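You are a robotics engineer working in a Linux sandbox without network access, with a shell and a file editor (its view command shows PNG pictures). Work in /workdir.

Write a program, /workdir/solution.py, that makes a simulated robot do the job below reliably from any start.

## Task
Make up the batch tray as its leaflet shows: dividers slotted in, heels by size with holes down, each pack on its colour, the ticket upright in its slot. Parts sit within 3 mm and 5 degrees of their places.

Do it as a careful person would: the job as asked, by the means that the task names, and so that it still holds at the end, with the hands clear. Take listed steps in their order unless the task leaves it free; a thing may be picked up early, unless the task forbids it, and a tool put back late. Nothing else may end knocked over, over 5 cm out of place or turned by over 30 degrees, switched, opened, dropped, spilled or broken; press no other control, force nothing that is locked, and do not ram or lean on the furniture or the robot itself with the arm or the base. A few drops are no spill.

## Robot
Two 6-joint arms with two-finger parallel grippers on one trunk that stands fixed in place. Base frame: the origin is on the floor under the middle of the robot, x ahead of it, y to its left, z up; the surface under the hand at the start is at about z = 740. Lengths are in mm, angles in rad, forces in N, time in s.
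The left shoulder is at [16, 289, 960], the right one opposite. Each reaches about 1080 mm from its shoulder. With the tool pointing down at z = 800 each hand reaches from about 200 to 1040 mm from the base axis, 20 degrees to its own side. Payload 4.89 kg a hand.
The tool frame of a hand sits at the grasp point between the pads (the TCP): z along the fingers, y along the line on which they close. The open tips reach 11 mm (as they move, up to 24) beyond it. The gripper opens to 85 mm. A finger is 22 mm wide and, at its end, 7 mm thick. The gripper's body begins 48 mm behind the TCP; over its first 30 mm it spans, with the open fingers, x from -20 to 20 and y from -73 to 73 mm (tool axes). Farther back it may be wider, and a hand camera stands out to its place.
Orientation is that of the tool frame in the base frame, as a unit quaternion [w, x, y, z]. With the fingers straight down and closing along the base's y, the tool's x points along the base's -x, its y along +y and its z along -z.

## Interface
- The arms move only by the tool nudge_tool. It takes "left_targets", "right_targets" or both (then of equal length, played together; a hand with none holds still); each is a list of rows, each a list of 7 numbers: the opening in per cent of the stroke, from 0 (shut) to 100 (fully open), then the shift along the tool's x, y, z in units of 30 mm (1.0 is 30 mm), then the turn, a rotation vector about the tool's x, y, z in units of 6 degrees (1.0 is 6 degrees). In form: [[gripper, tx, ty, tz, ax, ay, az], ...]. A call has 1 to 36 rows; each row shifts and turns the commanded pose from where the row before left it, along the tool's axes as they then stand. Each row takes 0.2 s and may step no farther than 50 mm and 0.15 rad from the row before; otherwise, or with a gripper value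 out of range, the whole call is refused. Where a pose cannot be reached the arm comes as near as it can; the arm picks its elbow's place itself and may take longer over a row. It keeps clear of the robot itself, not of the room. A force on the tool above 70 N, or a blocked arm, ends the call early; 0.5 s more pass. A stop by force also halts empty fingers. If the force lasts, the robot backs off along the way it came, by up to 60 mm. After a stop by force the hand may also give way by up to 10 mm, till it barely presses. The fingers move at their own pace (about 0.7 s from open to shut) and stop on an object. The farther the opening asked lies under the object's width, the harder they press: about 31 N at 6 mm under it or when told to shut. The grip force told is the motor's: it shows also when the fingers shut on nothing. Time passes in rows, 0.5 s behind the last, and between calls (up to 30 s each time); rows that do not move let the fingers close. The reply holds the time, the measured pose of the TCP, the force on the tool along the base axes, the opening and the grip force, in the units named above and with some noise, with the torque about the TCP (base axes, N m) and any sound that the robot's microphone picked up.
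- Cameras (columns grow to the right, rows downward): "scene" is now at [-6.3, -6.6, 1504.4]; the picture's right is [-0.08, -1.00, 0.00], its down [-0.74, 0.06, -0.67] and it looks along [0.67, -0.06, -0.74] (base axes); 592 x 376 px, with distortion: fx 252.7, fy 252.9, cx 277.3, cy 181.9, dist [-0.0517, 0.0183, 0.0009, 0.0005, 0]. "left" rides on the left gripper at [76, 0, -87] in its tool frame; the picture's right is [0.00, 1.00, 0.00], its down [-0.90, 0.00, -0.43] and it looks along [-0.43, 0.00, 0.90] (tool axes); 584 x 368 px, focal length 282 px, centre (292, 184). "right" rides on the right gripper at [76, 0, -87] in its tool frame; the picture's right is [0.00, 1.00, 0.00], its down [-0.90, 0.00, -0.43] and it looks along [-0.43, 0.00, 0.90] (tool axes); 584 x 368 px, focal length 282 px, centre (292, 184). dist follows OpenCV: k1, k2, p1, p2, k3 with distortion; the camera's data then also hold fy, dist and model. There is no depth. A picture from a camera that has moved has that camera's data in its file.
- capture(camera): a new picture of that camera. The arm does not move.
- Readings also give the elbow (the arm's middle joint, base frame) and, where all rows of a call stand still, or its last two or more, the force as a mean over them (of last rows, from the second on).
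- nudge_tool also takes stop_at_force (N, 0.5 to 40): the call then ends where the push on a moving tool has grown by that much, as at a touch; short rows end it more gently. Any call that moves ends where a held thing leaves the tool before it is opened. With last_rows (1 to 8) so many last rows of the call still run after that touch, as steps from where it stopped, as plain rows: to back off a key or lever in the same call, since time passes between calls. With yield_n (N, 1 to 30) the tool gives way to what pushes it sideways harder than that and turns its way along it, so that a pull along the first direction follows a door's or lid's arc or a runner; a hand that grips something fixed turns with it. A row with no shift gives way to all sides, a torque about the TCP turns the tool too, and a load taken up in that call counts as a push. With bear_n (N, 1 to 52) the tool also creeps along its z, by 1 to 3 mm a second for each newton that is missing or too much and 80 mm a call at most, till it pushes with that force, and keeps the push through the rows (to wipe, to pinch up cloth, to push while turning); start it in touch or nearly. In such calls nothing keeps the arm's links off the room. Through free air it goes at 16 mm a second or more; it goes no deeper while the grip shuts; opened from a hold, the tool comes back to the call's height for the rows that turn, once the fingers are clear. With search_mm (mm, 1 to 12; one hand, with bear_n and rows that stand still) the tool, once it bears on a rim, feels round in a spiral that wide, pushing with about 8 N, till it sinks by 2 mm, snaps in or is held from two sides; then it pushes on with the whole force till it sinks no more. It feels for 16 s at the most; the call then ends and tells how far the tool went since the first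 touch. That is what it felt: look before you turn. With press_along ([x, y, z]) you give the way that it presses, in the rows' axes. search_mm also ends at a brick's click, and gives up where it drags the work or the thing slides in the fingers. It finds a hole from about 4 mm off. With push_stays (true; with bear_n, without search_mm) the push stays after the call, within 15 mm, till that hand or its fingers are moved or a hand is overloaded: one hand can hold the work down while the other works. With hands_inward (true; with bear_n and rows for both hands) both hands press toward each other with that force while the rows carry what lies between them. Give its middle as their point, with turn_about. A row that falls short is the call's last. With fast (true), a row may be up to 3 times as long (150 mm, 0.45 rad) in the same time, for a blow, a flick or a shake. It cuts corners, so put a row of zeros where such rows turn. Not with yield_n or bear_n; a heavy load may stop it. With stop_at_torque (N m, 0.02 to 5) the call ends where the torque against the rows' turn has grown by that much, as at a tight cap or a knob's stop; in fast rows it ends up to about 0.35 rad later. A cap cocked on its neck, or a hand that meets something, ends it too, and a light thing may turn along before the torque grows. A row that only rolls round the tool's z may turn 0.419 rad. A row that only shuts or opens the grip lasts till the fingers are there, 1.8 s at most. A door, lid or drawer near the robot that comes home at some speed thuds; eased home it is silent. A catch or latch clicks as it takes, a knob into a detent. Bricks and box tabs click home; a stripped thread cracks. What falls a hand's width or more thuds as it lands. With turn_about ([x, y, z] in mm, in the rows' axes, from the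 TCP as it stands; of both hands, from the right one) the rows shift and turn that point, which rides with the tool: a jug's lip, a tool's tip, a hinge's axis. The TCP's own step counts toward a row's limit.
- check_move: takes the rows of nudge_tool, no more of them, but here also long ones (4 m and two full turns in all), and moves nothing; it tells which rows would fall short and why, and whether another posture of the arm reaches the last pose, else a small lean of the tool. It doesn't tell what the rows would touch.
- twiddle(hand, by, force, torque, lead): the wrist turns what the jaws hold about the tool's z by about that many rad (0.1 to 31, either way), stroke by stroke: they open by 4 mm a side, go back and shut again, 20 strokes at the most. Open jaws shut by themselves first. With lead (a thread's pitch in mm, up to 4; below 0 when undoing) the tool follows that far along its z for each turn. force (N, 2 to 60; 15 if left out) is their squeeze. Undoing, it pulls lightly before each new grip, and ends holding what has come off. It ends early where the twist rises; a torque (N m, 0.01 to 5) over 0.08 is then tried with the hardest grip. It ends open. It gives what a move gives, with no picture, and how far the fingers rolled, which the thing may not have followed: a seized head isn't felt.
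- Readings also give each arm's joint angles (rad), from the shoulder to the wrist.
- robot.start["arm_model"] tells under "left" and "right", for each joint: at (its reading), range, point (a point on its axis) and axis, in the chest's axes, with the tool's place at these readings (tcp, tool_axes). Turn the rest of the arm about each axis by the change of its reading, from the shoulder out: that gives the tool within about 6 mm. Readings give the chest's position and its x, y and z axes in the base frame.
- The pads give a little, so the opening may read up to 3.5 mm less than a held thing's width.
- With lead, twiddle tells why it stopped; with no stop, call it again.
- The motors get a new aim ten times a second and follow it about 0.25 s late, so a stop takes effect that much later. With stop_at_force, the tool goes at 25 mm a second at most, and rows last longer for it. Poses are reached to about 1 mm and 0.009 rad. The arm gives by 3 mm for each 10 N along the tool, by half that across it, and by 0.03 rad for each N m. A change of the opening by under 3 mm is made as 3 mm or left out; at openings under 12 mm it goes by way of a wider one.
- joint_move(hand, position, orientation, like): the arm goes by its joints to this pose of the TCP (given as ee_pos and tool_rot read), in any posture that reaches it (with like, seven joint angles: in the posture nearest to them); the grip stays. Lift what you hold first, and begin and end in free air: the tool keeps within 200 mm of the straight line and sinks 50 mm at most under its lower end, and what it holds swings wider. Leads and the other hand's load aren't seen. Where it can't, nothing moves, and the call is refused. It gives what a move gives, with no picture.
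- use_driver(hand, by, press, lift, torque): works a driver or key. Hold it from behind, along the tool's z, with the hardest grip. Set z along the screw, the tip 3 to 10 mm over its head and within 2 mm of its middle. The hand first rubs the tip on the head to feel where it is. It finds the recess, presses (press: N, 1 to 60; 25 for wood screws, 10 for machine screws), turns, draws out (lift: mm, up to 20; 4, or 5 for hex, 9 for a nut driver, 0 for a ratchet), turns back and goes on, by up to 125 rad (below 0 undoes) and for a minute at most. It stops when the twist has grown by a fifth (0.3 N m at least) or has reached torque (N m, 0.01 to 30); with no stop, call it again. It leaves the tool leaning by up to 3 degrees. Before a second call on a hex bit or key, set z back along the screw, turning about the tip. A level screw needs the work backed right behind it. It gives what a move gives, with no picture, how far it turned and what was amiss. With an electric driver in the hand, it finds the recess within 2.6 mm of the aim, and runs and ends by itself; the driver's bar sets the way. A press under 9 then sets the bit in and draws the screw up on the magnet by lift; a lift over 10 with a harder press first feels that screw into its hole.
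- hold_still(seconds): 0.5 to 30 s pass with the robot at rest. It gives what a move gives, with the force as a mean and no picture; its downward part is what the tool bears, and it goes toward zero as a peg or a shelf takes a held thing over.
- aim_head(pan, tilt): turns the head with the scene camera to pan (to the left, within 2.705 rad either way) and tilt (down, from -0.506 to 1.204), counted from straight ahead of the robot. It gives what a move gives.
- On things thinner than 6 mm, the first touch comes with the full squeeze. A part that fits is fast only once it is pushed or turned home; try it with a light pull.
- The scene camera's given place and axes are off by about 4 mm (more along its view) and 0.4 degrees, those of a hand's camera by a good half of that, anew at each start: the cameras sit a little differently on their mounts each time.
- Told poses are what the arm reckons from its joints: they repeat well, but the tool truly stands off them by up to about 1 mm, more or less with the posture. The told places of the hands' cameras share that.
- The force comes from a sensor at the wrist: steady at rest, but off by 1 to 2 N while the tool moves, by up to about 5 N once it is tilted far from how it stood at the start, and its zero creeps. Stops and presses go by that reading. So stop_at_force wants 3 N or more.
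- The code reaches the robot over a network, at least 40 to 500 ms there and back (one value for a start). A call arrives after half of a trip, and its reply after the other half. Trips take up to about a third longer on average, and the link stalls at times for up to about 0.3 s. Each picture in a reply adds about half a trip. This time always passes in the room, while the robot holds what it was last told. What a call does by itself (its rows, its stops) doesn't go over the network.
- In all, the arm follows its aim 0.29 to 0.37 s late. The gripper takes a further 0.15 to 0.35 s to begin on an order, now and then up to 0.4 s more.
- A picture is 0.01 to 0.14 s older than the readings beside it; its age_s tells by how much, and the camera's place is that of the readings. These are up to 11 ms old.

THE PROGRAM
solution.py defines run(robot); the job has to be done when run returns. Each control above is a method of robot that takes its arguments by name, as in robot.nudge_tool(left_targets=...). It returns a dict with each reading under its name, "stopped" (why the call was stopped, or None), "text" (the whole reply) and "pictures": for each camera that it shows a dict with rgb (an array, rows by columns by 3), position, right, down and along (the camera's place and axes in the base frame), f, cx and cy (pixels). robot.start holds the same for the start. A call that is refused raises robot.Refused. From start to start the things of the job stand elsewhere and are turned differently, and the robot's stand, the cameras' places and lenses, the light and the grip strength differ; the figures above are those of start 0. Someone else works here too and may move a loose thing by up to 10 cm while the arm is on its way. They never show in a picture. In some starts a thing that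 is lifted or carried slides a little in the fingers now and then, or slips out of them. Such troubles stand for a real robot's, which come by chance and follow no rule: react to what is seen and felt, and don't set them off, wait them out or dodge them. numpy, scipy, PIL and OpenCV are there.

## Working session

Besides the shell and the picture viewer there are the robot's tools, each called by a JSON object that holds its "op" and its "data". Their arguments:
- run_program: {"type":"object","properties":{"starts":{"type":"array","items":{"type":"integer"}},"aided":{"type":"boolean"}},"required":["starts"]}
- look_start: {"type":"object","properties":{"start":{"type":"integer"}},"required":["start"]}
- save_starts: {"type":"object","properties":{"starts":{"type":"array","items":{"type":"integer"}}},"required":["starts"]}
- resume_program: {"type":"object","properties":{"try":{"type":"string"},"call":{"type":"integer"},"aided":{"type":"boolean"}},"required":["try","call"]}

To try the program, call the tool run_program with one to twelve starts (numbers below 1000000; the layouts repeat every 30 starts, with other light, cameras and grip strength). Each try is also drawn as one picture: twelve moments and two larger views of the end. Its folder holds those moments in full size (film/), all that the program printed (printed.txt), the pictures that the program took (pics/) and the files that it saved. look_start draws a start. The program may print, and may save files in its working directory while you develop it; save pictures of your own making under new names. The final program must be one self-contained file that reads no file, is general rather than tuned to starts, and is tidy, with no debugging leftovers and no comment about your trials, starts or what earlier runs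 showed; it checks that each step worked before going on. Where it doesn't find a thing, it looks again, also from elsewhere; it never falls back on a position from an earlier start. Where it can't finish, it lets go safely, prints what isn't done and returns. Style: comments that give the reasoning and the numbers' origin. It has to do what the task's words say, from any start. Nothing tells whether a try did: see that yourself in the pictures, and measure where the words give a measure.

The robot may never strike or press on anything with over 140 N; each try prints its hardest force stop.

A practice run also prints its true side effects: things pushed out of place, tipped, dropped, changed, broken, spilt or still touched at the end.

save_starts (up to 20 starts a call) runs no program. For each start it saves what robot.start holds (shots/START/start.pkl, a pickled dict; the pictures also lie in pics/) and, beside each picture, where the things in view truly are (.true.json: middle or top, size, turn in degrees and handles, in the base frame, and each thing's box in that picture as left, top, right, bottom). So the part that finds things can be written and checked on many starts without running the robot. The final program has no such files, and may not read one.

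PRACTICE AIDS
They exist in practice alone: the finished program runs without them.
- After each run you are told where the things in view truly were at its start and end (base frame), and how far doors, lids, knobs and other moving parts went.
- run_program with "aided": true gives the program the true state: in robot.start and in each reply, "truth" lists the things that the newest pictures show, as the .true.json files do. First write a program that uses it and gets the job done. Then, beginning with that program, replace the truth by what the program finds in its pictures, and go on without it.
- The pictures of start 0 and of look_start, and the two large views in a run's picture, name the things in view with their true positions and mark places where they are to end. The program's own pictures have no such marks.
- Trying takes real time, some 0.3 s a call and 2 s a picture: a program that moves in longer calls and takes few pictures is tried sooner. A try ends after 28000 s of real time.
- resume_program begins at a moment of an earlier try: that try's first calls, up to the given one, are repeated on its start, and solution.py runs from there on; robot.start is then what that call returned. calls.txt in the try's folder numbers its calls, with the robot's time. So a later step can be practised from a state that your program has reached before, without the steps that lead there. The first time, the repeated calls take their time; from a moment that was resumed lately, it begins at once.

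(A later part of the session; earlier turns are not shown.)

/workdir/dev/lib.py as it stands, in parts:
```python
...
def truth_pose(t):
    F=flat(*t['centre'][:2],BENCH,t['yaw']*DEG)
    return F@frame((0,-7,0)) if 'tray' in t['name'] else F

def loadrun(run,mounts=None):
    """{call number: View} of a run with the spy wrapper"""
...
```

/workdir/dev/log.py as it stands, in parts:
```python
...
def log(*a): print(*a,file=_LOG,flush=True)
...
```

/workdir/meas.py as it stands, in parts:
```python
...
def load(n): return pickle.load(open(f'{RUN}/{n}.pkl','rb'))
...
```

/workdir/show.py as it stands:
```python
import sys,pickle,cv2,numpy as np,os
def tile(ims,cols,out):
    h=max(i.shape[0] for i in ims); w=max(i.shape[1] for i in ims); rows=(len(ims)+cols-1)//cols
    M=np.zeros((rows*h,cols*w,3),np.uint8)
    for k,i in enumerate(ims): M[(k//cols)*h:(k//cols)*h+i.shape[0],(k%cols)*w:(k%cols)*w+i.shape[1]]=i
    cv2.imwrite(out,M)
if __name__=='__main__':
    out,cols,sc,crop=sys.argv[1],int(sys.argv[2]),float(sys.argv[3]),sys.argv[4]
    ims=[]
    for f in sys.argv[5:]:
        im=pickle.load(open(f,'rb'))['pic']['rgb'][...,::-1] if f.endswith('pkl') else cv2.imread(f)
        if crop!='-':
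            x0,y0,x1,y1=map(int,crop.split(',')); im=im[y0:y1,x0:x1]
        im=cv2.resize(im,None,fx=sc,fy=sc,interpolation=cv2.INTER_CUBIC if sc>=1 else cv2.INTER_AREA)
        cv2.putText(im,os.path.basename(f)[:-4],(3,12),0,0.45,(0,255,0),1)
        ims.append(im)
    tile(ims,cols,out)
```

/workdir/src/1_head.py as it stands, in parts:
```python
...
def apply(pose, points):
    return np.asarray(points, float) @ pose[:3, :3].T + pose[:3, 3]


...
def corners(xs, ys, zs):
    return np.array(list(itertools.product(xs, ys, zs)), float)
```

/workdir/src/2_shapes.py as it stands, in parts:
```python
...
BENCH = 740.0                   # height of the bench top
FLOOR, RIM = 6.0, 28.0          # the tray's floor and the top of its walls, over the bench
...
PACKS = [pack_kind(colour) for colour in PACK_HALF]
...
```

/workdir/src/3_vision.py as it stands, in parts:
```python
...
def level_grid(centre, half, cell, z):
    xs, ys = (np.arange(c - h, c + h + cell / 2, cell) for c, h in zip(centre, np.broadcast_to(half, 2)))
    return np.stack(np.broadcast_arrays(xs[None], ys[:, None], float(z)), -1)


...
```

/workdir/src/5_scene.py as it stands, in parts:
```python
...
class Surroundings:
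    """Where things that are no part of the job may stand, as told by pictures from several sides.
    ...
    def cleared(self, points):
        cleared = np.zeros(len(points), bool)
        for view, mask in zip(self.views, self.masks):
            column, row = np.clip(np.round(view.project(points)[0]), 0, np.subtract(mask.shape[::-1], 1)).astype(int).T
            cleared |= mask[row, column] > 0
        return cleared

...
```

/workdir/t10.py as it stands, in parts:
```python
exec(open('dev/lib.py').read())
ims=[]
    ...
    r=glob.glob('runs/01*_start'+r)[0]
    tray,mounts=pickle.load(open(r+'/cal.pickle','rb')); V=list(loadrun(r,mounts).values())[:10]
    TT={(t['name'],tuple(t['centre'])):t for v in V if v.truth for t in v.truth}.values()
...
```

{"op": "run_program", "data": {"starts": [36,37], "aided": true}}

```text
start 36: the program ran to its end; ended at 1148 s after 482 calls; force stops 0; side effects: none; picture: runs/013_start36/film.png
truly, at the start (base frame, mm): wooden batch tray middle [782.0, -2.0, 754.0], turned -86.0 degrees; small bare heel middle [654.0, -310.0, 748.0], turned -157.0 degrees; small bare heel middle [914.0, 420.0, 748.0], turned 156.0 degrees; banded pack of grey covers middle [729.0, -289.0, 751.0], turned 95.0 degrees; medium bare heel middle [701.0, 416.0, 749.0], turned 91.0 degrees; medium bare heel middle [684.0, -437.0, 749.0], turned 26.0 degrees; banded pack of white covers middle [956.0, -289.0, 751.0], turned 145.0 degrees; large bare heel middle [972.0, -418.0, 751.0], turned -55.0 degrees; large bare heel middle [814.0, 407.0, 751.0], turned -66.0 degrees; banded pack of red covers middle [830.0, -284.0, 751.0], turned -77.0 degrees; long divider middle [828.0, 306.0, 757.0], turned -1.0 degrees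; short divider middle [827.0, 246.0, 757.0], turned -1.0 degrees; long divider middle [828.0, 276.0, 757.0], turned -1.0 degrees; short divider middle [826.0, 216.0, 757.0], turned -1.0 degrees; yellow batch ticket middle [975.0, 53.0, 775.0], turned -110.0 degrees; divider rack middle [827.0, 261.0, 747.0], turned -91.0 degrees
truly, at the end (base frame, mm): wooden batch tray middle [785.0, -5.0, 754.0], turned -85.0 degrees; small bare heel middle [690.0, 106.0, 754.0], turned -85.0 degrees; small bare heel middle [697.0, 24.0, 754.0], turned -84.0 degrees; banded pack of grey covers middle [706.0, -94.0, 757.0], turned -83.0 degrees; medium bare heel middle [775.0, 33.0, 755.0], turned -86.0 degrees; medium bare heel middle [767.0, 112.0, 756.0], turned -85.0 degrees; banded pack of white covers middle [785.0, -88.0, 757.0], turned -85.0 degrees; large bare heel middle [852.0, 38.0, 757.0], turned -85.0 degrees; large bare heel middle [845.0, 120.0, 757.0], turned -86.0 degrees; banded pack of red covers middle [864.0, -80.0, 757.0], turned -86.0 degrees; long divider middle [817.0, -2.0, 757.0], turned -85.0 degrees; short divider middle [771.0, 73.0, 757.0], turned -175.0 degrees; long divider middle [739.0, -9.0, 757.0], turned -85.0 degrees; short divider middle [778.0, -9.0, 757.0], turned -175.0 degrees; yellow batch ticket middle [916.0, -74.0, 787.0], turned -85.0 degrees; star nut middle [663.0, -700.0, 749.0], turned -90.0 degrees
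Trying again, as the fingers did not get hold of the small heel.
Trying again, as the fingers did not get hold of the small heel.
Trying again, as there is no way to take the small heel.
Trying again, as the ticket could not be put down.
Trying again, as the fingers did not get hold of the ticket.
Trying again, as the ticket is not where it should be.
Trying again, as the fingers did not get hold of the ticket.
Trying again, as the fingers did not get hold of the ticket.
Trying again, as the fingers did not get hold of the ticket.
Trying again, as the fingers did not get hold of the ticket.
Trying again, as the fingers did not get hold of the ticket.
Trying again, as the fingers did not get hold of the ticket.
Trying again, as the fingers did not get hold of the ticket.
the ticket would not go into its place

start 37: the program ran to its end; ended at 558 s after 243 calls; force stops 0; side effects: none; picture: runs/013_start37/film.png
truly, at the start (base frame, mm): wooden batch tray middle [590.0, -23.0, 754.0], turned -89.0 degrees; small bare heel middle [522.0, -466.0, 748.0], turned -124.0 degrees; small bare heel middle [726.0, 365.0, 748.0], turned -138.0 degrees; banded pack of grey covers middle [697.0, -269.0, 751.0], turned -7.0 degrees; medium bare heel middle [526.0, 392.0, 749.0], turned 55.0 degrees; medium bare heel middle [655.0, -391.0, 749.0], turned 89.0 degrees; banded pack of white covers middle [839.0, -344.0, 751.0], turned -102.0 degrees; large bare heel middle [746.0, -414.0, 751.0], turned 96.0 degrees; large bare heel middle [632.0, 410.0, 751.0], turned -5.0 degrees; banded pack of red covers middle [538.0, -281.0, 751.0], turned -175.0 degrees; long divider middle [624.0, 294.0, 757.0], turned -3.0 degrees; short divider middle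 [620.0, 234.0, 757.0], turned -3.0 degrees; long divider middle [622.0, 264.0, 757.0], turned -3.0 degrees; short divider middle [619.0, 204.0, 757.0], turned -3.0 degrees; yellow batch ticket middle [767.0, 116.0, 775.0], turned -77.0 degrees; feed plate middle [560.0, -560.0, 761.0], turned 0.0 degrees
truly, at the end (base frame, mm): wooden batch tray middle [589.0, -26.0, 754.0], turned -88.0 degrees; small bare heel middle [522.0, -466.0, 748.0], turned -124.0 degrees; small bare heel middle [728.0, 366.0, 748.0], turned -138.0 degrees; banded pack of grey covers middle [697.0, -269.0, 751.0], turned -7.0 degrees; medium bare heel middle [526.0, 392.0, 749.0], turned 55.0 degrees; medium bare heel middle [655.0, -391.0, 749.0], turned 89.0 degrees; banded pack of white covers middle [839.0, -344.0, 751.0], turned -102.0 degrees; large bare heel middle [657.0, 96.0, 757.0], turned -88.0 degrees; large bare heel middle [691.0, 329.0, 751.0], turned -55.0 degrees; banded pack of red covers middle [538.0, -281.0, 751.0], turned -175.0 degrees; long divider middle [621.0, -25.0, 757.0], turned -89.0 degrees; short divider middle [580.0, 52.0, 757.0], turned -179.0 degrees; long divider middle [543.0, -27.0, 757.0], turned -89.0 degrees; short divider middle [582.0, -30.0, 757.0], turned -179.0 degrees; yellow batch ticket middle [767.0, 116.0, 775.0], turned -77.0 degrees; address label middle [653.0, 535.0, 815.0], turned -90.0 degrees
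The long divider did not go in and is put aside.
Trying again, as the part has left the fingers.
Trying again, as there is no way to take the large heel.
Trying again, as there is no way to take the large heel.
Trying again, as there is no way to take the large heel.
Trying again, as there is no way to take the large heel.
Trying again, as there is no way to take the large heel.
Trying again, as there is no way to take the large heel.
Trying again, as there is no way to take the large heel.
Trying again, as there is no way to take the large heel.
Trying again, as there is no way to take the large heel.
the large heel would not go into its place
```

```bash
cd /workdir; grep -v "picture" runs/013_start36/log.txt | cut -c1-190
```

```text
tray [775.33  -2.59 740.     0.     0.   -86.11] {'left': array([-0.33,  2.28,  0.91,  0.  , -0.  ,  0.  ]), 'right': array([-4.4 , -1.38, -3.24,  0.  , -0.  , -0.  ])} [0.92 0.95 0.9  0.92 
rack 0.8432036345003195 [827.3  260.88 746.     0.     0.    -1.51]
  large heel 0.99 [ 971.94 -418.3   -55.33]
  medium heel 0.99 [ 684.86 -436.87   25.56]
  small heel 0.98 [ 654.09 -310.43 -157.53]
  large heel 0.97 [814.32 406.16 -66.36]
  medium heel 0.89 [700.8  416.06  91.19]
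  small heel 0.97 [914.05 419.89 156.27]
  red pack 0.9 [ 830.25 -284.44  -77.18]
  white pack 0.82 [ 955.78 -289.51  144.23]
  grey pack 0.87 [ 729.39 -288.89   95.11]
  ticket 0.79 [ 975.72   52.47 -110.28]
long divider t=40.0 try 0 at [828.48 305.87 746.     0.     0.    -1.51] off [-304.15   34.94    0.      0.      0.     84.61]
  plan Plan left price 5.3 grasp 0.0 to [ 0. 39.  6.  0.]
  look 0.78 [0.77 0.34 0.08] TRUE-est [-1.3 -0.2  0. ] yaw 0.4 tilt 0
  grip 4.0 of 4.0 opening 22 [-0.2, 0.8, 1.3]
  carry lifts [0 0 0 0 0 0 0 0 0 0 0 0 0 0 0]
  held TRUE-est [-0.4 -0.   0. ] yaw 0.0 tilt 0
  tray 0.96 [ 0.07 -0.03 -0.  ]
  end in 0.6 [-0.1, 0.2, 0.3]
  at wall False 2.5 [-0.6, 1.7, 0.5]
  level None [-0.1, 0.5, 0.1] [-0.07, 0.01, 0.0]
  #36 t=91.4 stopped: stopped in row 10 (left hand): the force on the tool changed by as much as was asked; the commanded pose now lies on the row's line, as far along as the tool got []
  seated 4.3 [-0.1, 0.2, 1.0]
  look 0.9 [0.59 0.47 0.  ] TRUE-est [ 0.4 -0.7  0. ] yaw 0.1 tilt 0
  tray 0.91 [ 1.28  0.11 -0.08]
  DONE long divider [-0.74  0.36  0.08]
long divider t=96.3 try 0 at [827.69 275.88 746.     0.     0.    -1.51] off [-275.73  109.64    0.      0.      0.     84.69]
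  plan Plan left price 28.0 grasp 0.0 to [ -0. -39.   6.   0.]
  look 0.72 [0.8  0.11 0.1 ] TRUE-est [-0.5  0.   0. ] yaw 0.4 tilt 0
  grip 4.0 of 4.0 opening 22 [-0.1, 0.6, 0.1]
  carry lifts [0 0 0 0 0 0 0 0 0 0 0 0 0 0 0]
  held TRUE-est [-0.6 -0.3  0.5] yaw 0.1 tilt 0
  tray 0.94 [ 0.04 -0.03  0.01]
  end in 0.5 [-0.6, -0.1, 0.2]
  #51 t=121.5 stopped: stopped in row 8 (left hand): the force on the tool changed by as much as was asked; the commanded pose now lies on the row's line, as far along as the tool got []
  at wall True 2.2 [-0.5, -0.2, -0.2]
  level None [-0.3, 0.1, 0.5] [-0.02, -0.03, 0.03]
  #53 t=127.4 stopped: stopped in row 10 (left hand): the force on the tool changed by as much as was asked; the commanded pose now lies on the row's line, as far along as the tool got []
  seated 3.9 [0.0, 0.7, 1.1]
  look 0.83 [0.57 0.05 0.09] TRUE-est [ 0.8 -0.7  0. ] yaw 0.1 tilt 0
  tray 0.94 [ 1.32 -0.    0.08]
  DONE long divider [-0.81  0.05  0.01]
short divider t=132.2 try 0 at [826.9  245.89 746.     0.     0.    -1.51] off [ 68.25 169.12   0.     0.     0.    -5.39]
  plan Plan left price 6.0 grasp 0.0 to [-78.   0.   6. -90.]
  look 0.99 [ 0.31 -0.08  0.17] TRUE-est [-0.2  0.2  0. ] yaw 0.3 tilt 0
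  grip 4.0 of 4.0 opening 22 [0.2, 0.0, 0.3]
  carry lifts [0 0 0 0 0 0 0 0 0 0 0 0 0 0 0 0 0 0 0 0 0 0 0 0 0 0 0 0 0 0]
  held TRUE-est [-0.1 -0.  -1.1] yaw -0.0 tilt 0
  tray 0.97 [-0.74 -0.3   0.04]
  end in 0.6 [-0.4, 0.1, -0.1]
  #68 t=160.8 stopped: stopped in row 8 (left hand): the force on the tool changed by as much as was asked; the commanded pose now lies on the row's line, as far along as the tool got []
  at wall True 1.5 [-0.4, 0.3, -0.4]
  #69 t=164.1 stopped: stopped in row 14 (left hand): the force on the tool changed by as much as was asked; the commanded pose now lies on the row's line, as far along as the tool got []
  level stopped in row 14 (left hand): the force on the tool changed by as much as was asked; the commanded pose now lies on the row's line, as far along as the tool got [-0.6, -0.1, 0.2] [-
  #70 t=166.8 stopped: stopped in row 10 (left hand): the force on the tool changed by as much as was asked; the commanded pose now lies on the row's line, as far along as the tool got []
  seated 4.5 [0.4, 0.2, 1.8]
  look 0.97 [ 0.31 -0.34  0.3 ] TRUE-est [ 1.5 -0.5  0. ] yaw -0.2 tilt 0
  tray 0.95 [ 0.02 -0.58  0.16]
  DONE short divider [   0.49    0.36 -179.87]
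short divider t=171.7 try 0 at [826.11 215.9  746.     0.     0.    -1.51] off [ 67.09 220.3    0.     0.     0.    -5.6 ]
  plan Plan left price 6.1 grasp 0.0 to [  4.   0.   6. -90.]
  look 0.98 [ 0.71 -0.33  0.14] TRUE-est [-0.8  0.4  0. ] yaw 0.4 tilt 0
  grip 4.0 of 4.0 opening 22 [0.2, 0.1, 0.3]
  carry lifts [0 0 0 0 0 0 0 0 0 0 0 0 0 0 0 0 0 0 0 0 0 0 0 0 0 0 0 0 0 0]
  held TRUE-est [-0.7 -0.3  0.8] yaw -0.2 tilt 0
  tray 0.97 [-0.04 -0.18  0.05]
  end in 0.8 [-0.3, 0.1, 0.5]
  #85 t=201.6 stopped: stopped in row 8 (left hand): the force on the tool changed by as much as was asked; the commanded pose now lies on the row's line, as far along as the tool got []
  at wall True 1.0 [0.2, 0.2, 0.4]
  level None [-2.2, 0.1, 0.5] [0.02, -0.07, 0.06]
  #87 t=207.9 stopped: stopped in row 10 (left hand): the force on the tool changed by as much as was asked; the commanded pose now lies on the row's line, as far along as the tool got []
  seated 3.3 [0.4, -0.2, 2.6]
  look 0.98 [-0.7  -0.39  0.04] TRUE-est [ 1.4 -0.3  0. ] yaw -0.2 tilt 0
  tray 0.94 [-0.1  -0.46 -0.04]
  DONE short divider [   1.16    0.3  -179.92]
large heel t=213.0 try 0 at [814.32 406.16 740.     0.     0.   -66.36] off [-287.75   -8.32   -6.      0.      0.     19.53]
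  plan Plan left price 9.6 grasp 0.0 to [-119.   78.    6.   -0.]
  look 0.99 [-0.21  0.24 -0.19] TRUE-est [-0.7 -0.2  0. ] yaw 0.5 tilt 0
  grip 50.8 of 51.0 opening 69 [-0.9, -0.2, 4.2]
  carry lifts [0 0 0 0 0 0 0 0 0 0]
  held TRUE-est [-0.4 -0.5 -0.3] yaw 0.7 tilt 0
  tray 0.95 [ 0.49 -0.34 -0.06]
  down: fall 3.7 left 0.5
  look 0.99 [ 0.56  0.08 -0.73] TRUE-est [-0.4 -0.2  0. ] yaw -0.3 tilt 0
  tray 0.93 [-0.28  0.23  0.1 ]
  DONE large heel [ 0.98  0.07 -0.83]
large heel t=239.4 try 0 at [ 971.94 -418.3   740.      0.      0.    -55.33] off [463.81  89.52  -6.     0.     0.    30.51]
  plan Plan right price 27.1 grasp 2.3 to [400.   0.   0.  90.]
  look 0.99 [0.08 0.08 0.1 ] TRUE-est [-0.3  0.1  0. ] yaw 0.2 tilt 0
  grip 50.8 of 51.0 opening 69 [-1.1, -0.8, 2.9]
  carry lifts [120 120 120 120 100  20   0   0   0   0   0   0]
  down: fall 0.0 left 0.5
  look 0.99 [ 0.95  0.22 -0.36] TRUE-est [-0.8  0.5  0. ] yaw 0.2 tilt 0
large heel t=273.2 try 1 at [ 803.85 -403.42  740.      0.      0.      3.8 ] off [436.78 -77.05  -6.     0.     0.    89.64]
  plan Plan right price 9.6 grasp 0.0 to [-37.  78.   6.  -0.]
  look 0.99 [-0.24  0.01  0.12] TRUE-est [-0.6  0.5  0. ] yaw 0.1 tilt 0
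  grip 50.8 of 51.0 opening 69 [-0.2, -0.3, 0.4]
  carry lifts [0 0 0 0 0 0 0 0 0 0 0 0 0 0 0 0]
  held TRUE-est [ 0.  -0.5  0.1] yaw 0.5 tilt 0
  tray 0.94 [ 0.22 -0.49 -0.07]
  #129 t=293.8 stopped: stopped in row 14 (right hand): the force on the tool changed by as much as was asked; the commanded pose now lies on the row's line, as far along as the tool got []
  down: fall 3.7 left 3.0
  look 0.99 [ 2.96 -0.57  1.13] TRUE-est [-0.6 -0.2  0. ] yaw -0.2 tilt 0
  tray 0.93 [-0.25 -0.06  0.04]
large heel t=298.5 try 2 at [848.23  34.45 746.     0.     0.   -84.78] off [ 3.27 -0.49  0.    0.    0.    1.09]
  look 0.99 [-0.38  0.07 -0.07] TRUE-est [-0.2 -0.2  0. ] yaw -0.2 tilt 0
  tray 0.94 [-0.22  0.42  0.05]
  #139 t=313.2 stopped: stopped in row 10 (left hand): the force on the tool changed by as much as was asked; the commanded pose now lies on the row's line, as far along as the tool got []
  slide: left 3.7 [-1.15 -0.94  0.08 -0.15 -0.08  0.1 ] [0.2, -1.4, 4.5]
  look 0.99 [ 1.15 -0.75  0.47] TRUE-est [-0.2 -0.2  0. ] yaw -0.7 tilt 0
  tray 0.93 [-0.02 -0.23 -0.03]
  DONE large heel [ 1.13 -0.54  0.5 ]
medium heel t=319.7 try 0 at [ 684.86 -436.87  740.      0.      0.     25.56] off [ 543.79 -119.76   -6.      0.      0.    111.4 ]
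  plan Plan right price 10.0 grasp 0.0 to [-119.    0.    6.    0.]
  look 0.99 [ 0.26 -0.01 -0.05] TRUE-est [-1.1  0.3 -0.5] yaw 0.5 tilt 0
  grip 44.7 of 45.0 opening 63 [-0.1, -1.2, 0.5]
  carry lifts [  0   0   0  20 120 120 120 120 120 120 100  20  20  20  80  80  80  80  20]
  held TRUE-est [-1.7  0.  -0.4] yaw -0.1 tilt 0
  tray 0.94 [ 0.54 -0.27 -0.07]
  down: fall 4.3 left 0.7
  look 0.99 [ 0.73 -0.42 -0.02] TRUE-est [-0.2 -0.4  0.5] yaw -0.1 tilt 0
  tray 0.94 [-0.31  0.5   0.04]
  DONE medium heel [ 1.04 -0.84 -0.06]
medium heel t=353.4 try 0 at [700.8  416.06 740.     0.     0.    91.19] off [-387.96  -42.51   -6.      0.      0.    177.07]
  plan Plan left price 21.7 grasp 8.0 to [-37.   0.   6.   0.]
  look 0.87 [ 0.24 -0.02  0.22] TRUE-est [-0.3 -0.2 -0.5] yaw -0.4 tilt 0
  grip 52.7 of 53.0 opening 71 [-0.5, 0.5, 0.0]
  carry lifts [  0   0   0   0   0  20  20  80  80 120 120 120 120 120 120 120 120 120 120 100  60  20  20   0   0   0   0  20  20  20]
  held TRUE-est [ 0.5  0.9 -0.4] yaw -0.0 tilt 0
  tray 0.98 [-0.13 -0.2  -0.08]
  down: fall 8.1 left 0.7
  look 0.99 [-1.05  0.66 -0.4 ] TRUE-est [ 0.3 -0.6 -0.5] yaw -0.6 tilt 0
  tray 0.96 [0.02 0.06 0.06]
  DONE medium heel [-1.07  0.64 -0.46]
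small heel t=389.0 try 0 at [ 654.09 -310.43  740.     -0.     -0.   -157.53] off [415.46 -63.11  -6.     0.     0.   -71.63]
  plan Plan right price 20.1 grasp 0.0 to [-119.  -78.    6.    0.]
  look 0.99 [ 0.56 -0.23 -0.02] TRUE-est [-0.6 -0.2  0. ] yaw 0.5 tilt 0
  grip 38.9 of 39.0 opening 57 [-0.7, -0.5, 1.3]
  carry lifts [  0  20 120 120 120  20  20 120 120 120 120 120 120 120  20]
  held TRUE-est [ 0.7 -0.1  0.5] yaw 0.0 tilt 0
  tray 0.97 [ 0.68 -0.08 -0.08]
  down: fall 0.0 left 0.3
  look 0.99 [ 0.86 -0.38  0.38] TRUE-est [-1.  -0.1  0. ] yaw -0.4 tilt 0
  tray 0.97 [-0.06 -0.06  0.02]
  DONE small heel [ 0.89 -0.28  0.36]
small heel t=427.0 try 0 at [914.05 419.89 740.     0.     0.   156.27] off [-377.2   248.12   -6.     -0.     -0.   -117.77]
  plan Plan left price 56.5 grasp 2.3 to [-37. -78.   6.   0.]
  look 0.98 [-0.19 -0.05 -0.01] TRUE-est [ 0.3 -0.   0. ] yaw -0.3 tilt 0
  #194 t=442.6 stopped: stopped in row 8 (left hand): the force on the tool changed by as much as was asked; the commanded pose now lies on the row's line, as far along as the tool got []
  failed 19.009221543925893 57.1 [-0.1, 0.1, 1.0]
TROUBLE the fingers did not get hold of the small heel
  upright small heel 0.96 [914.18 420.1  740.     0.     0.   156.14]
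  found TRUE-est [0.1 0.2 0. ] yaw -0.1 tilt 0
small heel t=457.0 try 1 at [914.18 420.1  740.     0.     0.   156.14] off [-377.4   248.26   -6.     -0.     -0.   -117.9 ]
  plan Plan left price 58.9 grasp 2.3 to [-37. -78.   6.   0.]
  look 0.99 [ 0.13 -0.32 -0.43] TRUE-est [-0.   0.5  0. ] yaw 0.3 tilt 0
  #207 t=468.9 stopped: stopped in row 8 (left hand): the force on the tool changed by as much as was asked; the commanded pose now lies on the row's line, as far along as the tool got []
  failed 19.349524300665454 57.1 [0.0, -0.3, 0.8]
TROUBLE the fingers did not get hold of the small heel
  upright small heel 0.98 [914.34 420.24 740.     0.     0.   156.02]
  found TRUE-est [0.2 0.4 0. ] yaw -0.0 tilt 0
small heel t=487.0 try 2 at [914.34 420.24 740.     0.     0.   156.02] off [-377.53  248.43   -6.     -0.     -0.   -118.02]
  plan Plan left price 63.1 grasp 8.0 to [-37. -78.   6.   0.]
  look 0.94 [ 0.07 -0.02  0.09] TRUE-est [0.1 0.4 0. ] yaw -0.1 tilt 0
  grip 45.6 of 46.0 opening 64 [-0.3, 0.3, 0.3]
  carry lifts [0 0 0 0 0 0 0 0 0 0 0 0 0 0 0 0 0 0 0 0 0 0 0 0 0 0 0 0 0 0 0 0 0 0 0 0 0 0 0 0 0]
  held TRUE-est [ 0.4 -0.6  0.7] yaw -0.2 tilt 0
  tray 0.98 [-0.63  0.02  0.09]
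  down: fall 8.4 left 1.1
  look 0.99 [0.72 0.96 3.61] TRUE-est [-0.  -0.1  0. ] yaw -0.7 tilt 0
  tray 0.99 [ 0.28  0.25 -0.02]
small heel t=521.8 try 3 at [694.06  26.   746.     0.     0.   -82.26] off [0.46 0.7  0.   0.   0.   3.63]
TROUBLE there is no way to take the small heel
small heel t=521.8 try 4 at [694.06  26.   746.     0.     0.   -82.26] off [0.46 0.7  0.   0.   0.   3.63]
  look 0.99 [ 0.09  0.27 -0.62] TRUE-est [-0.1 -0.3  0. ] yaw -0.1 tilt 0
  tray 0.93 [0.06 0.07 0.01]
  #237 t=541.3 stopped: stopped in row 10 (left hand): the force on the tool changed by as much as was asked; the commanded pose now lies on the row's line, as far along as the tool got []
  slide: left 3.9 [ 0.31 -0.78  0.55  0.19 -0.   -0.21] [1.7, 1.4, 5.5]
  look 0.99 [0.17 0.33 0.6 ] TRUE-est [ 0.1 -0.8  0. ] yaw 0.3 tilt 0
  tray 0.92 [-0.07  0.06 -0.01]
  DONE small heel [0.25 0.27 0.61]
red pack t=548.1 try 0 at [ 830.25 -284.44  740.      0.      0.    -77.18] off [200.88 -41.88  -6.     0.     0.     8.7 ]
  plan Plan right price 7.1 grasp 0.0 to [82. 78.  6. -0.]
  look 0.87 [ 0.4  -0.02 -0.27] TRUE-est [-0.9 -0.1  0.2] yaw 0.5 tilt 0
  grip 35.7 of 38.0 opening 56 [-0.7, -0.6, 0.9]
  carry lifts [ 0  0  0  0  0 20 20 20]
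  held TRUE-est [-0.8  0.2  0.9] yaw 0.5 tilt 0
  tray 0.98 [ 0.33 -0.52 -0.06]
  down: fall 0.7 left 0.1
  look 0.94 [-0.34  2.21 -0.65] TRUE-est [-0.  -0.2  0.2] yaw 0.6 tilt 0
  tray 0.98 [0.31 1.12 0.24]
  DONE red pack [-0.33  0.75 -0.89]
white pack t=581.1 try 0 at [ 955.78 -289.51  740.      0.      0.    144.23] off [ 214.78  159.48   -6.     -0.     -0.   -130.06]
  plan Plan right price 10.3 grasp 2.3 to [82. -0.  6. -0.]
  look 0.96 [-0.84 -0.2   0.71] TRUE-est [ 1.  -0.4  0.2] yaw 0.1 tilt 0
  grip 36.3 of 38.0 opening 56 [-0.6, -1.5, 0.1]
  carry lifts [ 0  0 20 20  0  0  0  0  0  0  4  4  5  5  5  4  4  4  4  3  2  2  1  0]
  held TRUE-est [1.3 0.5 0.6] yaw 0.0 tilt 0
  tray 0.94 [-1.28 -0.18  0.14]
  down: fall 2.1 left 0.6
  look 0.98 [ 2.57  0.9  -0.33] TRUE-est [ 0.5 -0.7  0.2] yaw -0.1 tilt 0
  tray 0.85 [0.87 2.21 0.43]
white pack t=609.2 try 1 at [781.71 -88.47 746.     0.     0.   -85.91] off [ 1.68 -1.94  0.    0.    0.   -0.77]
  look 0.99 [ 0.75  0.07 -0.1 ] TRUE-est [-0.3 -0.8  0.2] yaw 0.0 tilt 0
  tray 0.92 [ 0.21  0.36 -0.02]
  #276 t=618.6 stopped: stopped in row 11 (right hand): the force on the tool changed by as much as was asked; the commanded pose now lies on the row's line, as far along as the tool got []
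  slide: left 4.4 [-0.12 -0.81  0.4  -0.   -0.    0.39] [-0.9, -2.0, 2.1]
  look 0.97 [ 1.27 -0.15 -0.5 ] TRUE-est [-0.1 -0.8  0.2] yaw -0.3 tilt 0
  tray 0.9 [-0.03  0.07 -0.03]
  DONE white pack [ 1.3  -0.18 -0.47]
grey pack t=624.6 try 0 at [ 729.39 -288.89  740.      0.      0.     95.11] off [ 196.83    6.76   -6.     -0.     -0.   -179.7 ]
  plan Plan right price 27.0 grasp 7.0 to [ 82. -78.   6.  -0.]
  look 0.98 [-0.43 -0.14 -0.03] TRUE-est [0.4 0.5 0.2] yaw -0.1 tilt 0
  grip 37.6 of 37.6 opening 56 [-0.7, -2.0, 1.7]
  carry lifts [ 40 100 120 120 120 120 120 120 120 100 100 100 100 100 100 100 100 100  23  23  23  22  22  21  18  17  17  16  15   6   0   0   0   0   0   0   0   0]
  held TRUE-est [ 0.9  0.2 -0.4] yaw 0.2 tilt 0
  tray 0.93 [-0.58 -0.51  0.1 ]
  down: fall 4.4 left 0.6
  look 0.97 [1.37 0.35 2.74] TRUE-est [-0.3 -0.2  0.2] yaw -0.6 tilt 0
  tray 0.86 [1.08 1.23 0.32]
  DONE grey pack [-0.15 -1.34  2.42]
ticket t=661.7 try 0 at [ 975.72   52.47  748.     -0.     -0.   -110.28] off [-121.68   70.42    2.      0.      0.    -25.51]
  plan Plan right price 75.5 grasp 14.0 to [ 82. 132.   6.  -0.]
  look 0.89 [-2.83 -0.69  0.35] TRUE-est [ 2.6 -0.2 -0.5] yaw -0.1 tilt 0
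  grip 1.7 of 2.0 opening 30 [-0.3, 0.6, 1.7]
  carry lifts [80 80  0  0  0  0  0  0]
  held TRUE-est [2.9 0.3 0.6] yaw -0.0 tilt 0
  tray 0.75 [-0.72 -0.61 -0.27]
  #306 t=682.0 stopped: stopped in row 6 (right hand): the force on the tool changed by as much as was asked; the commanded pose now lies on the row's line, as far along as the tool got []
  seated 25.2 [0.1, 0.8, 2.4]
TROUBLE the ticket could not be put down
  #308 t=686.2 stopped: stopped in row 10 (right hand): the force on the tool changed by as much as was asked; the commanded pose now lies on the row's line, as far along as the tool got []
  upright ticket 0.43 [918.41 -72.28 748.     0.     0.   -79.47]
  tumbled 0.55 [824.79 -79.5  748.99 -18.16  14.6   95.04]
  upright ticket 0.52 [1081.59 -480.45  748.     -0.     -0.   -169.64]
  tumbled 0.68 [697.67  62.76 767.9   38.26   1.69   4.83]
  upright ticket 0.0 None
  tumbled 0.59 [805.7  112.28 766.26 -45.83  42.22 -76.82]
  upright ticket 0.47 [ 920.72 -612.71  748.      0.      0.    -37.63]
  tumbled 0.82 [1071.89  -86.09  765.03  -41.28  100.66   81.69]
  upright ticket 0.0 None
  tumbled 1.0 [1040.69   45.37  756.33   44.6    -5.53  -84.35]
  found TRUE-est [ 78.6 -78.7 108. ] yaw -3.9 tilt 15
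ticket t=801.3 try 1 at [1040.69   45.37  756.33   44.6    -5.53  -84.35] off [-109.22  134.95   10.33   33.21   23.65   -3.25]
  plan Plan left price 93.1 grasp 15.3 to [ 82. 132.   6.   0.]
  look 0.99 [-0.   -0.02 -0.02] TRUE-est [ 78.7 -78.  108.4] yaw -3.9 tilt 15
  failed 0.6604363592584922 0.0 [0.1, 0.8, 1.4]
TROUBLE the fingers did not get hold of the ticket
  upright ticket 0.43 [920.91 -77.79 748.     0.     0.   -78.44]
  tumbled 0.77 [1078.03  116.45  745.69  -66.26   34.56   36.12]
  found TRUE-est [-166.8   38.9 -214.3] yaw -96.6 tilt 15
ticket t=834.5 try 2 at [1078.03  116.45  745.69  -66.26   34.56   36.12] off [-176.81  178.3    -0.31  -85.24  -22.8   106.3 ]
  plan Plan left price 107.2 grasp 25.6 to [ 82. 132.   6.   0.]
  look 0.32 [11.12  0.29 -0.56] TRUE-est [-177.6   41.2 -217.7] yaw -96.0 tilt 15
TROUBLE the ticket is not where it should be
  upright ticket 0.0 None
  tumbled 0.93 [1079.81  107.    740.19  -54.28    8.56   50.81]
  found TRUE-est [-236.2   38.2  -94.9] yaw -127.4 tilt 15
ticket t=850.1 try 3 at [1079.81  107.    740.19  -54.28    8.56   50.81] off [-167.23  179.26   -5.81  -56.37  -37.4   127.47]
  plan Plan left price 98.8 grasp 15.3 to [ 82. 132.   6.   0.]
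  look 1.0 [ 0.   -0.19 -0.23] TRUE-est [-236.3   37.6  -94.8] yaw -127.2 tilt 15
  failed 0.8485372895849443 0.0 [0.1, 0.9, 1.8]
TROUBLE the fingers did not get hold of the ticket
  upright ticket 0.0 None
  tumbled 0.99 [1065.57   93.35  727.97  -59.49   12.28   60.89]
  found TRUE-est [-215.1   69.4  -80.2] yaw -135.0 tilt 15
ticket t=876.2 try 4 at [1065.57   93.35  727.97  -59.49   12.28   60.89] off [-154.87  163.89  -18.03  -65.78  -39.31  135.24]
  plan Plan left price 98.2 grasp 15.3 to [ 82. 132.   6.   0.]
  look 1.0 [-0.   -0.18 -0.18] TRUE-est [-215.3   69.1  -79.9] yaw -134.9 tilt 15
  failed 0.8318015527953176 0.0 [-0.1, 0.9, 1.6]
TROUBLE the fingers did not get hold of the ticket
  upright ticket 0.0 None
  tumbled 0.88 [1080.65  117.23  743.9   -12.86  -65.32 -114.89]
  found TRUE-est [ 237.   -37.8 -116.6] yaw 55.1 tilt 15
ticket t=902.9 try 5 at [1080.65  117.23  743.9   -12.86  -65.32 -114.89] off [-177.36  180.98   -2.1    29.07  -47.66  -38.12]
  plan Plan left price 100.8 grasp 15.3 to [ 82. 132.   6. 180.]
  look 0.76 [-0.01 -0.14  0.13] TRUE-est [ 236.9  -38.6 -116.4] yaw 55.0 tilt 15
  failed 1.1318415435400866 0.0 [0.3, 0.4, 1.6]
TROUBLE the fingers did not get hold of the ticket
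  upright ticket 0.0 None
  tumbled 1.0 [1050.75   24.07  737.72  -61.28   14.53   59.15]
  found TRUE-est [-158.7   68.8  -44.1] yaw -131.9 tilt 15
ticket t=930.1 try 6 at [1050.75   24.07  737.72  -61.28   14.53   59.15] off [-87.13 143.13  -8.28 -69.02 -38.55 132.76]
  plan Plan left price 98.0 grasp 15.3 to [ 82. 132.   6.   0.]
  look 0.99 [ 0.   0.  -0.5] TRUE-est [-159.3   67.5  -43.7] yaw -131.5 tilt 15
  failed 0.8309909637138484 0.0 [0.0, 0.7, 1.4]
TROUBLE the fingers did not get hold of the ticket
  upright ticket 0.42 [917.66 -67.3  748.     0.     0.   -80.18]
  tumbled 0.73 [1081.83  119.6   741.71  -51.19    7.4    53.7 ]
  found TRUE-est [-247.    42.9  -92.2] yaw -131.5 tilt 15
ticket t=957.1 try 7 at [1081.83  119.6   741.71  -51.19    7.4    53.7 ] off [-179.61  182.36   -4.29  -53.02  -36.16  131.24]
  plan Plan left price 106.7 grasp 22.0 to [ 82. 132.   6.   0.]
  look 0.97 [ 0.11 -1.41 -1.99] TRUE-est [-248.6   37.9  -90.8] yaw -129.9 tilt 15
  #418 t=970.7 stopped: stopped in row 18 (left hand): the force on the tool changed by as much as was asked; the commanded pose now lies on the row's line, as far along as the tool got []
  failed 2.1791112641154795 0.0 [-0.3, 0.9, 1.2]
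TROUBLE the fingers did not get hold of the ticket
  upright ticket 0.0 None
  tumbled 1.0 [1061.08   56.83  731.53  -21.48  -72.22 -102.94]
  found TRUE-est [182.5 -69.4 -83.5] yaw 54.2 tilt 15
ticket t=984.2 try 8 at [1061.08   56.83  731.53  -21.48  -72.22 -102.94] off [-118.88  156.26  -14.47   28.35  -58.24  -28.73]
  plan Plan left price 99.4 grasp 15.3 to [ 82. 132.   6. 180.]
  look 0.99 [-0.    0.04 -0.09] TRUE-est [182.6 -69.3 -83.4] yaw 54.3 tilt 15
  failed 0.5127842974943223 0.0 [0.6, 0.8, 1.8]
TROUBLE the fingers did not get hold of the ticket
  upright ticket 0.0 None
  tumbled 0.66 [1080.49  144.91  758.14  -17.49  -65.87 -115.29]
  upright ticket 0.54 [1081.52 -480.56  748.     -0.     -0.   -169.7 ]
  tumbled 0.58 [673.87 -82.3  751.91   2.83 -14.1  116.04]
  upright ticket 0.15 [1012.59 -476.16  748.      0.      0.    -10.82]
  tumbled 0.58 [1066.41 -530.01  742.59    1.36 -126.21  126.81]
  upright ticket 0.47 [ 922.21 -613.15  748.      0.      0.    -40.61]
  tumbled 0.8 [1072.89  -86.65  765.11  -41.16  100.23   82.01]
  upright ticket 0.0 None
  tumbled 1.0 [1041.7    45.64  757.95   -5.52  -45.2    87.11]
  found TRUE-est [-79.2  79.7 107.9] yaw 176.2 tilt 15
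ticket t=1108.8 try 9 at [1041.7    45.64  757.95   -5.52  -45.2    87.11] off [-109.4   135.99   11.95   36.02  -50.39  165.46]
  plan Plan left price 94.5 grasp 15.3 to [ 82. 132.   6. 180.]
  look 0.99 [0.   0.33 0.09] TRUE-est [-79.1  78.7 108.4] yaw 176.1 tilt 15
  failed 0.8696471763359712 0.0 [-0.7, 0.2, 1.2]
TROUBLE the fingers did not get hold of the ticket
  upright ticket 0.39 [920.17 -77.73 748.     0.     0.   -77.56]
  tumbled 0.82 [1077.36  115.81  749.11  -65.3    32.14   36.98]
  found TRUE-est [-172.2   38.8 -207.4] yaw -99.5 tilt 15
FAILED the ticket would not go into its place
END 1148.2
```

```bash
cd /workdir; grep -v "picture" runs/013_start37/log.txt | cut -c1-190 | head -110
```

```text
tray [582.9  -23.91 740.     0.     0.   -88.81] {'left': array([ 3.31,  1.47,  3.78,  0.  ,  0.  , -0.  ]), 'right': array([-0.04, -1.28, -3.84,  0.  ,  0.  , -0.  ])} [0.89 0.96 0.92 0.3  
tray [582.97 -23.34 740.     0.     0.   -88.87] {'left': array([ 3.6 ,  2.14,  4.34,  0.  ,  0.  , -0.  ]), 'right': array([ 0.28, -1.28, -3.85,  0.  ,  0.  , -0.  ])} [0.89 0.95 0.94 0.75 
rack 0.7784092589871818 [621.53 248.57 746.     0.     0.    -3.18]
  large heel 0.97 [ 745.76 -414.49   95.73]
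  medium heel 0.94 [ 654.57 -391.61   89.38]
  small heel 0.99 [ 522.   -466.73 -124.47]
  large heel 0.96 [632.1  409.78  -4.82]
  medium heel 0.87 [525.86 391.9   55.31]
  small heel 0.98 [ 726.74  364.44 -137.68]
  red pack 0.81 [ 539.   -281.26 -175.43]
  white pack 0.61 [ 839.93 -345.14 -101.79]
  grey pack 0.76 [ 697.55 -269.97   -7.02]
  ticket 0.67 [767.85 116.14 -77.29]
  upright white pack 0.76 [ 839.79 -344.97  740.     -0.     -0.   -102.37]
  tumbled 0.87 [ 840.92 -345.24  740.98    3.9    -3.82 -102.33]
  found TRUE-est [-0.9 -1.3 -0.6] yaw 0.4 tilt 0
  upright grey pack 0.92 [ 696.89 -269.54  740.      0.      0.     -7.06]
  found TRUE-est [0.  0.6 0.2] yaw 0.1 tilt 0
  upright ticket 0.86 [768.06 115.95 748.     0.     0.   -77.44]
  found TRUE-est [-0.3 -1.  -0.5] yaw 0.4 tilt 0
long divider t=158.2 try 0 at [624.03 293.5  746.     0.     0.    -3.18] off [-315.97    8.28    0.      0.      0.     85.69]
  plan Plan left price 7.0 grasp 0.0 to [-0. 39.  6. -0.]
  look 0.77 [1.5  0.63 0.02] TRUE-est [-1.6 -0.1  0. ] yaw 0.2 tilt 0
  grip 4.0 of 4.0 opening 22 [-0.5, 0.2, 0.5]
  carry lifts [ 20  40  40  35 100 100 100  60  40  20   0   0   0  20  20]
  held TRUE-est [-1.2 -0.3 -1.7] yaw -0.1 tilt 0
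  tray 0.96 [-0.12 -0.11  0.02]
  end in 0.5 [-0.5, -0.3, -0.2]
  at wall False 2.5 [-0.7, 2.3, 0.0]
  level None [-0.2, 0.1, 0.3] [-0.03, -0.03, -0.01]
  #82 t=189.7 stopped: stopped in row 7 (left hand): the force on the tool changed by as much as was asked; the commanded pose now lies on the row's line, as far along as the tool got []
  seated 5.5 [-0.3, 0.0, 0.3]
  look 0.92 [ 0.94 -0.1  -0.03] TRUE-est [-0.4 -0.8  0. ] yaw -0.1 tilt 0
  tray 0.92 [ 0.99  0.   -0.08]
  DONE long divider [-0.11 -0.1   0.06]
long divider t=194.3 try 0 at [622.37 263.55 746.     0.     0.    -3.18] off [-286.97   83.82    0.      0.      0.     85.76]
  plan Plan left price 23.1 grasp 8.5 to [  0. -39.   6.  -0.]
  look 0.75 [-0.    0.56  0.02] TRUE-est [-0.4 -0.1  0. ] yaw 0.2 tilt 0
  grip 4.0 of 4.0 opening 22 [-0.5, 0.0, 0.5]
  carry lifts [ 0  0 35 35 35  0  0  0  0  0  0  0  0 20 20]
  held TRUE-est [-0.2  0.2 -0.1] yaw 0.0 tilt 0
  tray 0.94 [-0.42  0.11  0.02]
  end in 0.8 [-0.4, -0.2, -0.2]
  #97 t=220.1 stopped: stopped in row 8 (left hand): the force on the tool changed by as much as was asked; the commanded pose now lies on the row's line, as far along as the tool got []
  at wall True 2.7 [-0.2, 0.2, 0.2]
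  level None [-0.2, -0.3, 0.0] [0.06, -0.06, 0.05]
  #99 t=226.0 stopped: stopped in row 9 (left hand): the force on the tool changed by as much as was asked; the commanded pose now lies on the row's line, as far along as the tool got []
  seated 3.5 [-0.1, 0.0, 0.1]
  look 0.84 [-0.   -0.27  0.13] TRUE-est [ 1.5 -0.7  0. ] yaw -0.2 tilt 0
  tray 0.95 [ 1.98 -0.13  0.13]
long divider t=230.9 try 1 at [543.72 -24.53 746.     0.     0.   -88.78] off [-2.07 -0.14  0.    0.    0.   -0.  ]
  plan Plan right price 13.5 grasp 0.0 to [  0. -39.   6.   0.]
  look 0.82 [ 2.82  0.31 -0.03] TRUE-est [-1.4 -1.1  0. ] yaw -0.2 tilt 0
  tray 0.92 [-0.23  0.11 -0.02]
  grip 4.0 of 4.0 opening 22 [1.4, 0.4, 0.5]
  carry lifts [0]
  held TRUE-est [-0.4 -0.5 -0.3] yaw -0.2 tilt 0
  tray 0.92 [-0.19 -0.18 -0.01]
  end in 0.7 [1.4, 0.4, 0.2]
  #115 t=257.6 stopped: stopped in row 8 (right hand): the force on the tool changed by as much as was asked; the commanded pose now lies on the row's line, as far along as the tool got []
  at wall True 1.3 [1.1, 0.6, -0.4]
  level None [1.0, -0.1, 0.1] [0.03, 0.15, 0.01]
  #117 t=263.3 stopped: stopped in row 10 (right hand): the force on the tool changed by as much as was asked; the commanded pose now lies on the row's line, as far along as the tool got []
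  seated 4.2 [0.9, 0.8, 1.0]
  look 0.62 [-4.45  0.43  0.03] TRUE-est [ 4.  -1.1  0. ] yaw -0.2 tilt 0
  tray 0.92 [0.7  0.13 0.04]
long divider t=267.9 try 2 at [544.06 -21.94 746.     0.     0.   -88.76] off [-4.93  0.19  0.    0.    0.    0.02]
  plan Plan right price 14.4 grasp 0.0 to [  0. -39.   6.   0.]
  look 0.64 [ 0.73 -0.02 -0.03] TRUE-est [ 3.3 -1.1  0. ] yaw -0.2 tilt 0
  tray 0.92 [0.02 0.03 0.02]
  grip 4.0 of 4.0 opening 22 [1.3, 1.0, 0.4]
  carry lifts [20]
  held TRUE-est [2.7 0.4 1. ] yaw -0.3 tilt 0
  tray 0.92 [-0.2   0.17 -0.03]
  end in 0.5 [0.7, 1.7, 2.2]
  #132 t=286.5 stopped: stopped in row 3 (right hand): the force on the tool changed by as much as was asked; the commanded pose now lies on the row's line, as far along as the tool got []
  at wall True -2.3 [0.8, 1.7, 0.5]
  level None [0.1, -0.5, 1.3] [0.26, 0.19, 0.16]
  #134 t=292.3 stopped: stopped in row 10 (right hand): the force on the tool changed by as much as was asked; the commanded pose now lies on the row's line, as far along as the tool got []
  seated 2.7 [1.1, 0.3, 1.5]
  look 0.65 [-4.6   0.25 -0.08] TRUE-est [ 4.9 -0.4  0. ] yaw -0.1 tilt 0
  tray 0.92 [0.36 0.04 0.03]
long divider t=297.0 try 3 at [544.29 -22.05 746.     0.     0.   -88.89] off [-5.02  0.19  0.    0.    0.   -0.13]
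  plan Plan right price 14.4 grasp 0.0 to [  0. -39.   6.   0.]
  look 0.63 [-0.32 -0.23 -0.01] TRUE-est [ 5.3 -0.2  0. ] yaw -0.1 tilt 0
  tray 0.94 [-0.21 -0.1   0.02]
  grip 4.0 of 4.0 opening 22 [0.7, 0.4, 0.4]
  carry lifts [20]
  held TRUE-est [ 4.9 -0.8  0.8] yaw -0.1 tilt 0
  tray 0.92 [-0.02  0.17 -0.02]
  end in 0.8 [0.3, 1.7, 1.7]
  at wall False 2.5 [1.0, 0.7, 1.6]
  level None [-1.4, -1.0, 7.0] [0.14, 0.09, -0.02]
  #151 t=321.2 stopped: stopped in row 3 (right hand): the force on the tool changed by as much as was asked; the commanded pose now lies on the row's line, as far along as the tool got []
  seated 12.8 [0.2, 0.5, 1.3]
  carry lifts [2 2 0 1 1 1 1 1 1 1 1 0 0 0 0]
  #155 t=332.6 stopped: stopped in row 20 (right hand): the force on the tool changed by as much as was asked; the commanded pose now lies on the row's line, as far along as the tool got []
  seated 2.5 [0.9, -0.1, 2.1]
  look 0.68 [5.12 0.27 0.08] TRUE-est [ 0.5 -0.1  0. ] yaw 0.1 tilt 0
long divider t=337.4 try 4 at [627.52 264.1  746.     0.     0.    -3.08] off [-289.07   89.48    0.      0.      0.     85.69]
  plan Plan right price 23.3 grasp 4.7 to [  0. -39.   6.   0.]
  look 0.7 [ 0.85  0.06 -0.06] TRUE-est [-0.4 -0.1  0. ] yaw 0.1 tilt 0
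  grip 4.0 of 4.0 opening 22 [0.7, -1.1, 0.8]
  carry lifts [ 2  2  4 42 42  8  9 11 11 11  6  7  8  8  8  0  0  1]
  held TRUE-est [-1.  -0.5  0.7] yaw -0.2 tilt 0
  tray 0.93 [ 0.26  0.01 -0.01]
  end in 0.9 [0.3, -0.2, 0.2]
  #170 t=361.0 stopped: stopped in row 7 (right hand): the force on the tool changed by as much as was asked; the commanded pose now lies on the row's line, as far along as the tool got []
  at wall True 0.8 [1.0, 1.0, -0.7]
  level None [0.5, -0.5, 1.2] [0.14, 0.03, 0.0]
```

```bash
cd /workdir; cat > t11.py <<'E'
exec(open('dev/lib.py').read())
rows=[]
for r in sys.argv[1:]:
    r=glob.glob('runs/'+r)[0]
    tray,mounts=pickle.load(open(r+'/cal.pickle','rb')); V=list(loadrun(r,mounts).values())
    off=12 if open(r+'/log.txt').read().count('\ntray [')>1 else 0
    views=V[off:off+6]
    TT={(t['name'],tuple(t['centre'])):t for v in views if v.truth for t in v.truth}.values()
    known=[apply(tray,corners((-168,168),(-125,140),(0,RIM)))]+[apply(truth_pose(t),k.body) for k in PACKS for t in TT if k.name in t['name'] and 'pack' in t['name']]
    S=Surroundings(views,known); print(S.edge)
    top=[]
    for v,m in zip(views,S.masks):
        im=v.rgb[...,::-1].copy(); im[m==0]=im[m==0]*0.5+np.array([128,0,0]); top.append(cv2.resize(im,None,fx=.55,fy=.55,interpolation=cv2.INTER_AREA))
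    a=np.vstack([np.hstack(top[0::2]),np.hstack(top[1::2])])
    maps=[]
    for z in (10,40,90,140):
        g=level_grid((800,0),(400,660),2.75,BENCH+z); c=S.cleared(g.reshape(-1,3)).reshape(g.shape[:2])
        im=np.where(c.T[::-1,::-1,None],200,60).astype(np.uint8).repeat(3,2).copy(); cv2.putText(im,str(z),(3,14),0,.5,(0,255,0),1); maps.append(im)
    b=np.vstack([np.hstack(maps[:2]),np.hstack(maps[2:])])
    w=min(a.shape[1],b.shape[1]); rows.append(np.vstack([a[:,:w],b[:,:w]]))
cv2.imwrite('v/a.png',np.hstack(rows))
E
python3 t11.py 013_start36 013_start37
```

```text
SiegelslopesResult(slope=np.float64(-0.0), intercept=np.float64(598.0))
SiegelslopesResult(slope=np.float64(-0.0), intercept=np.float64(402.0))
```

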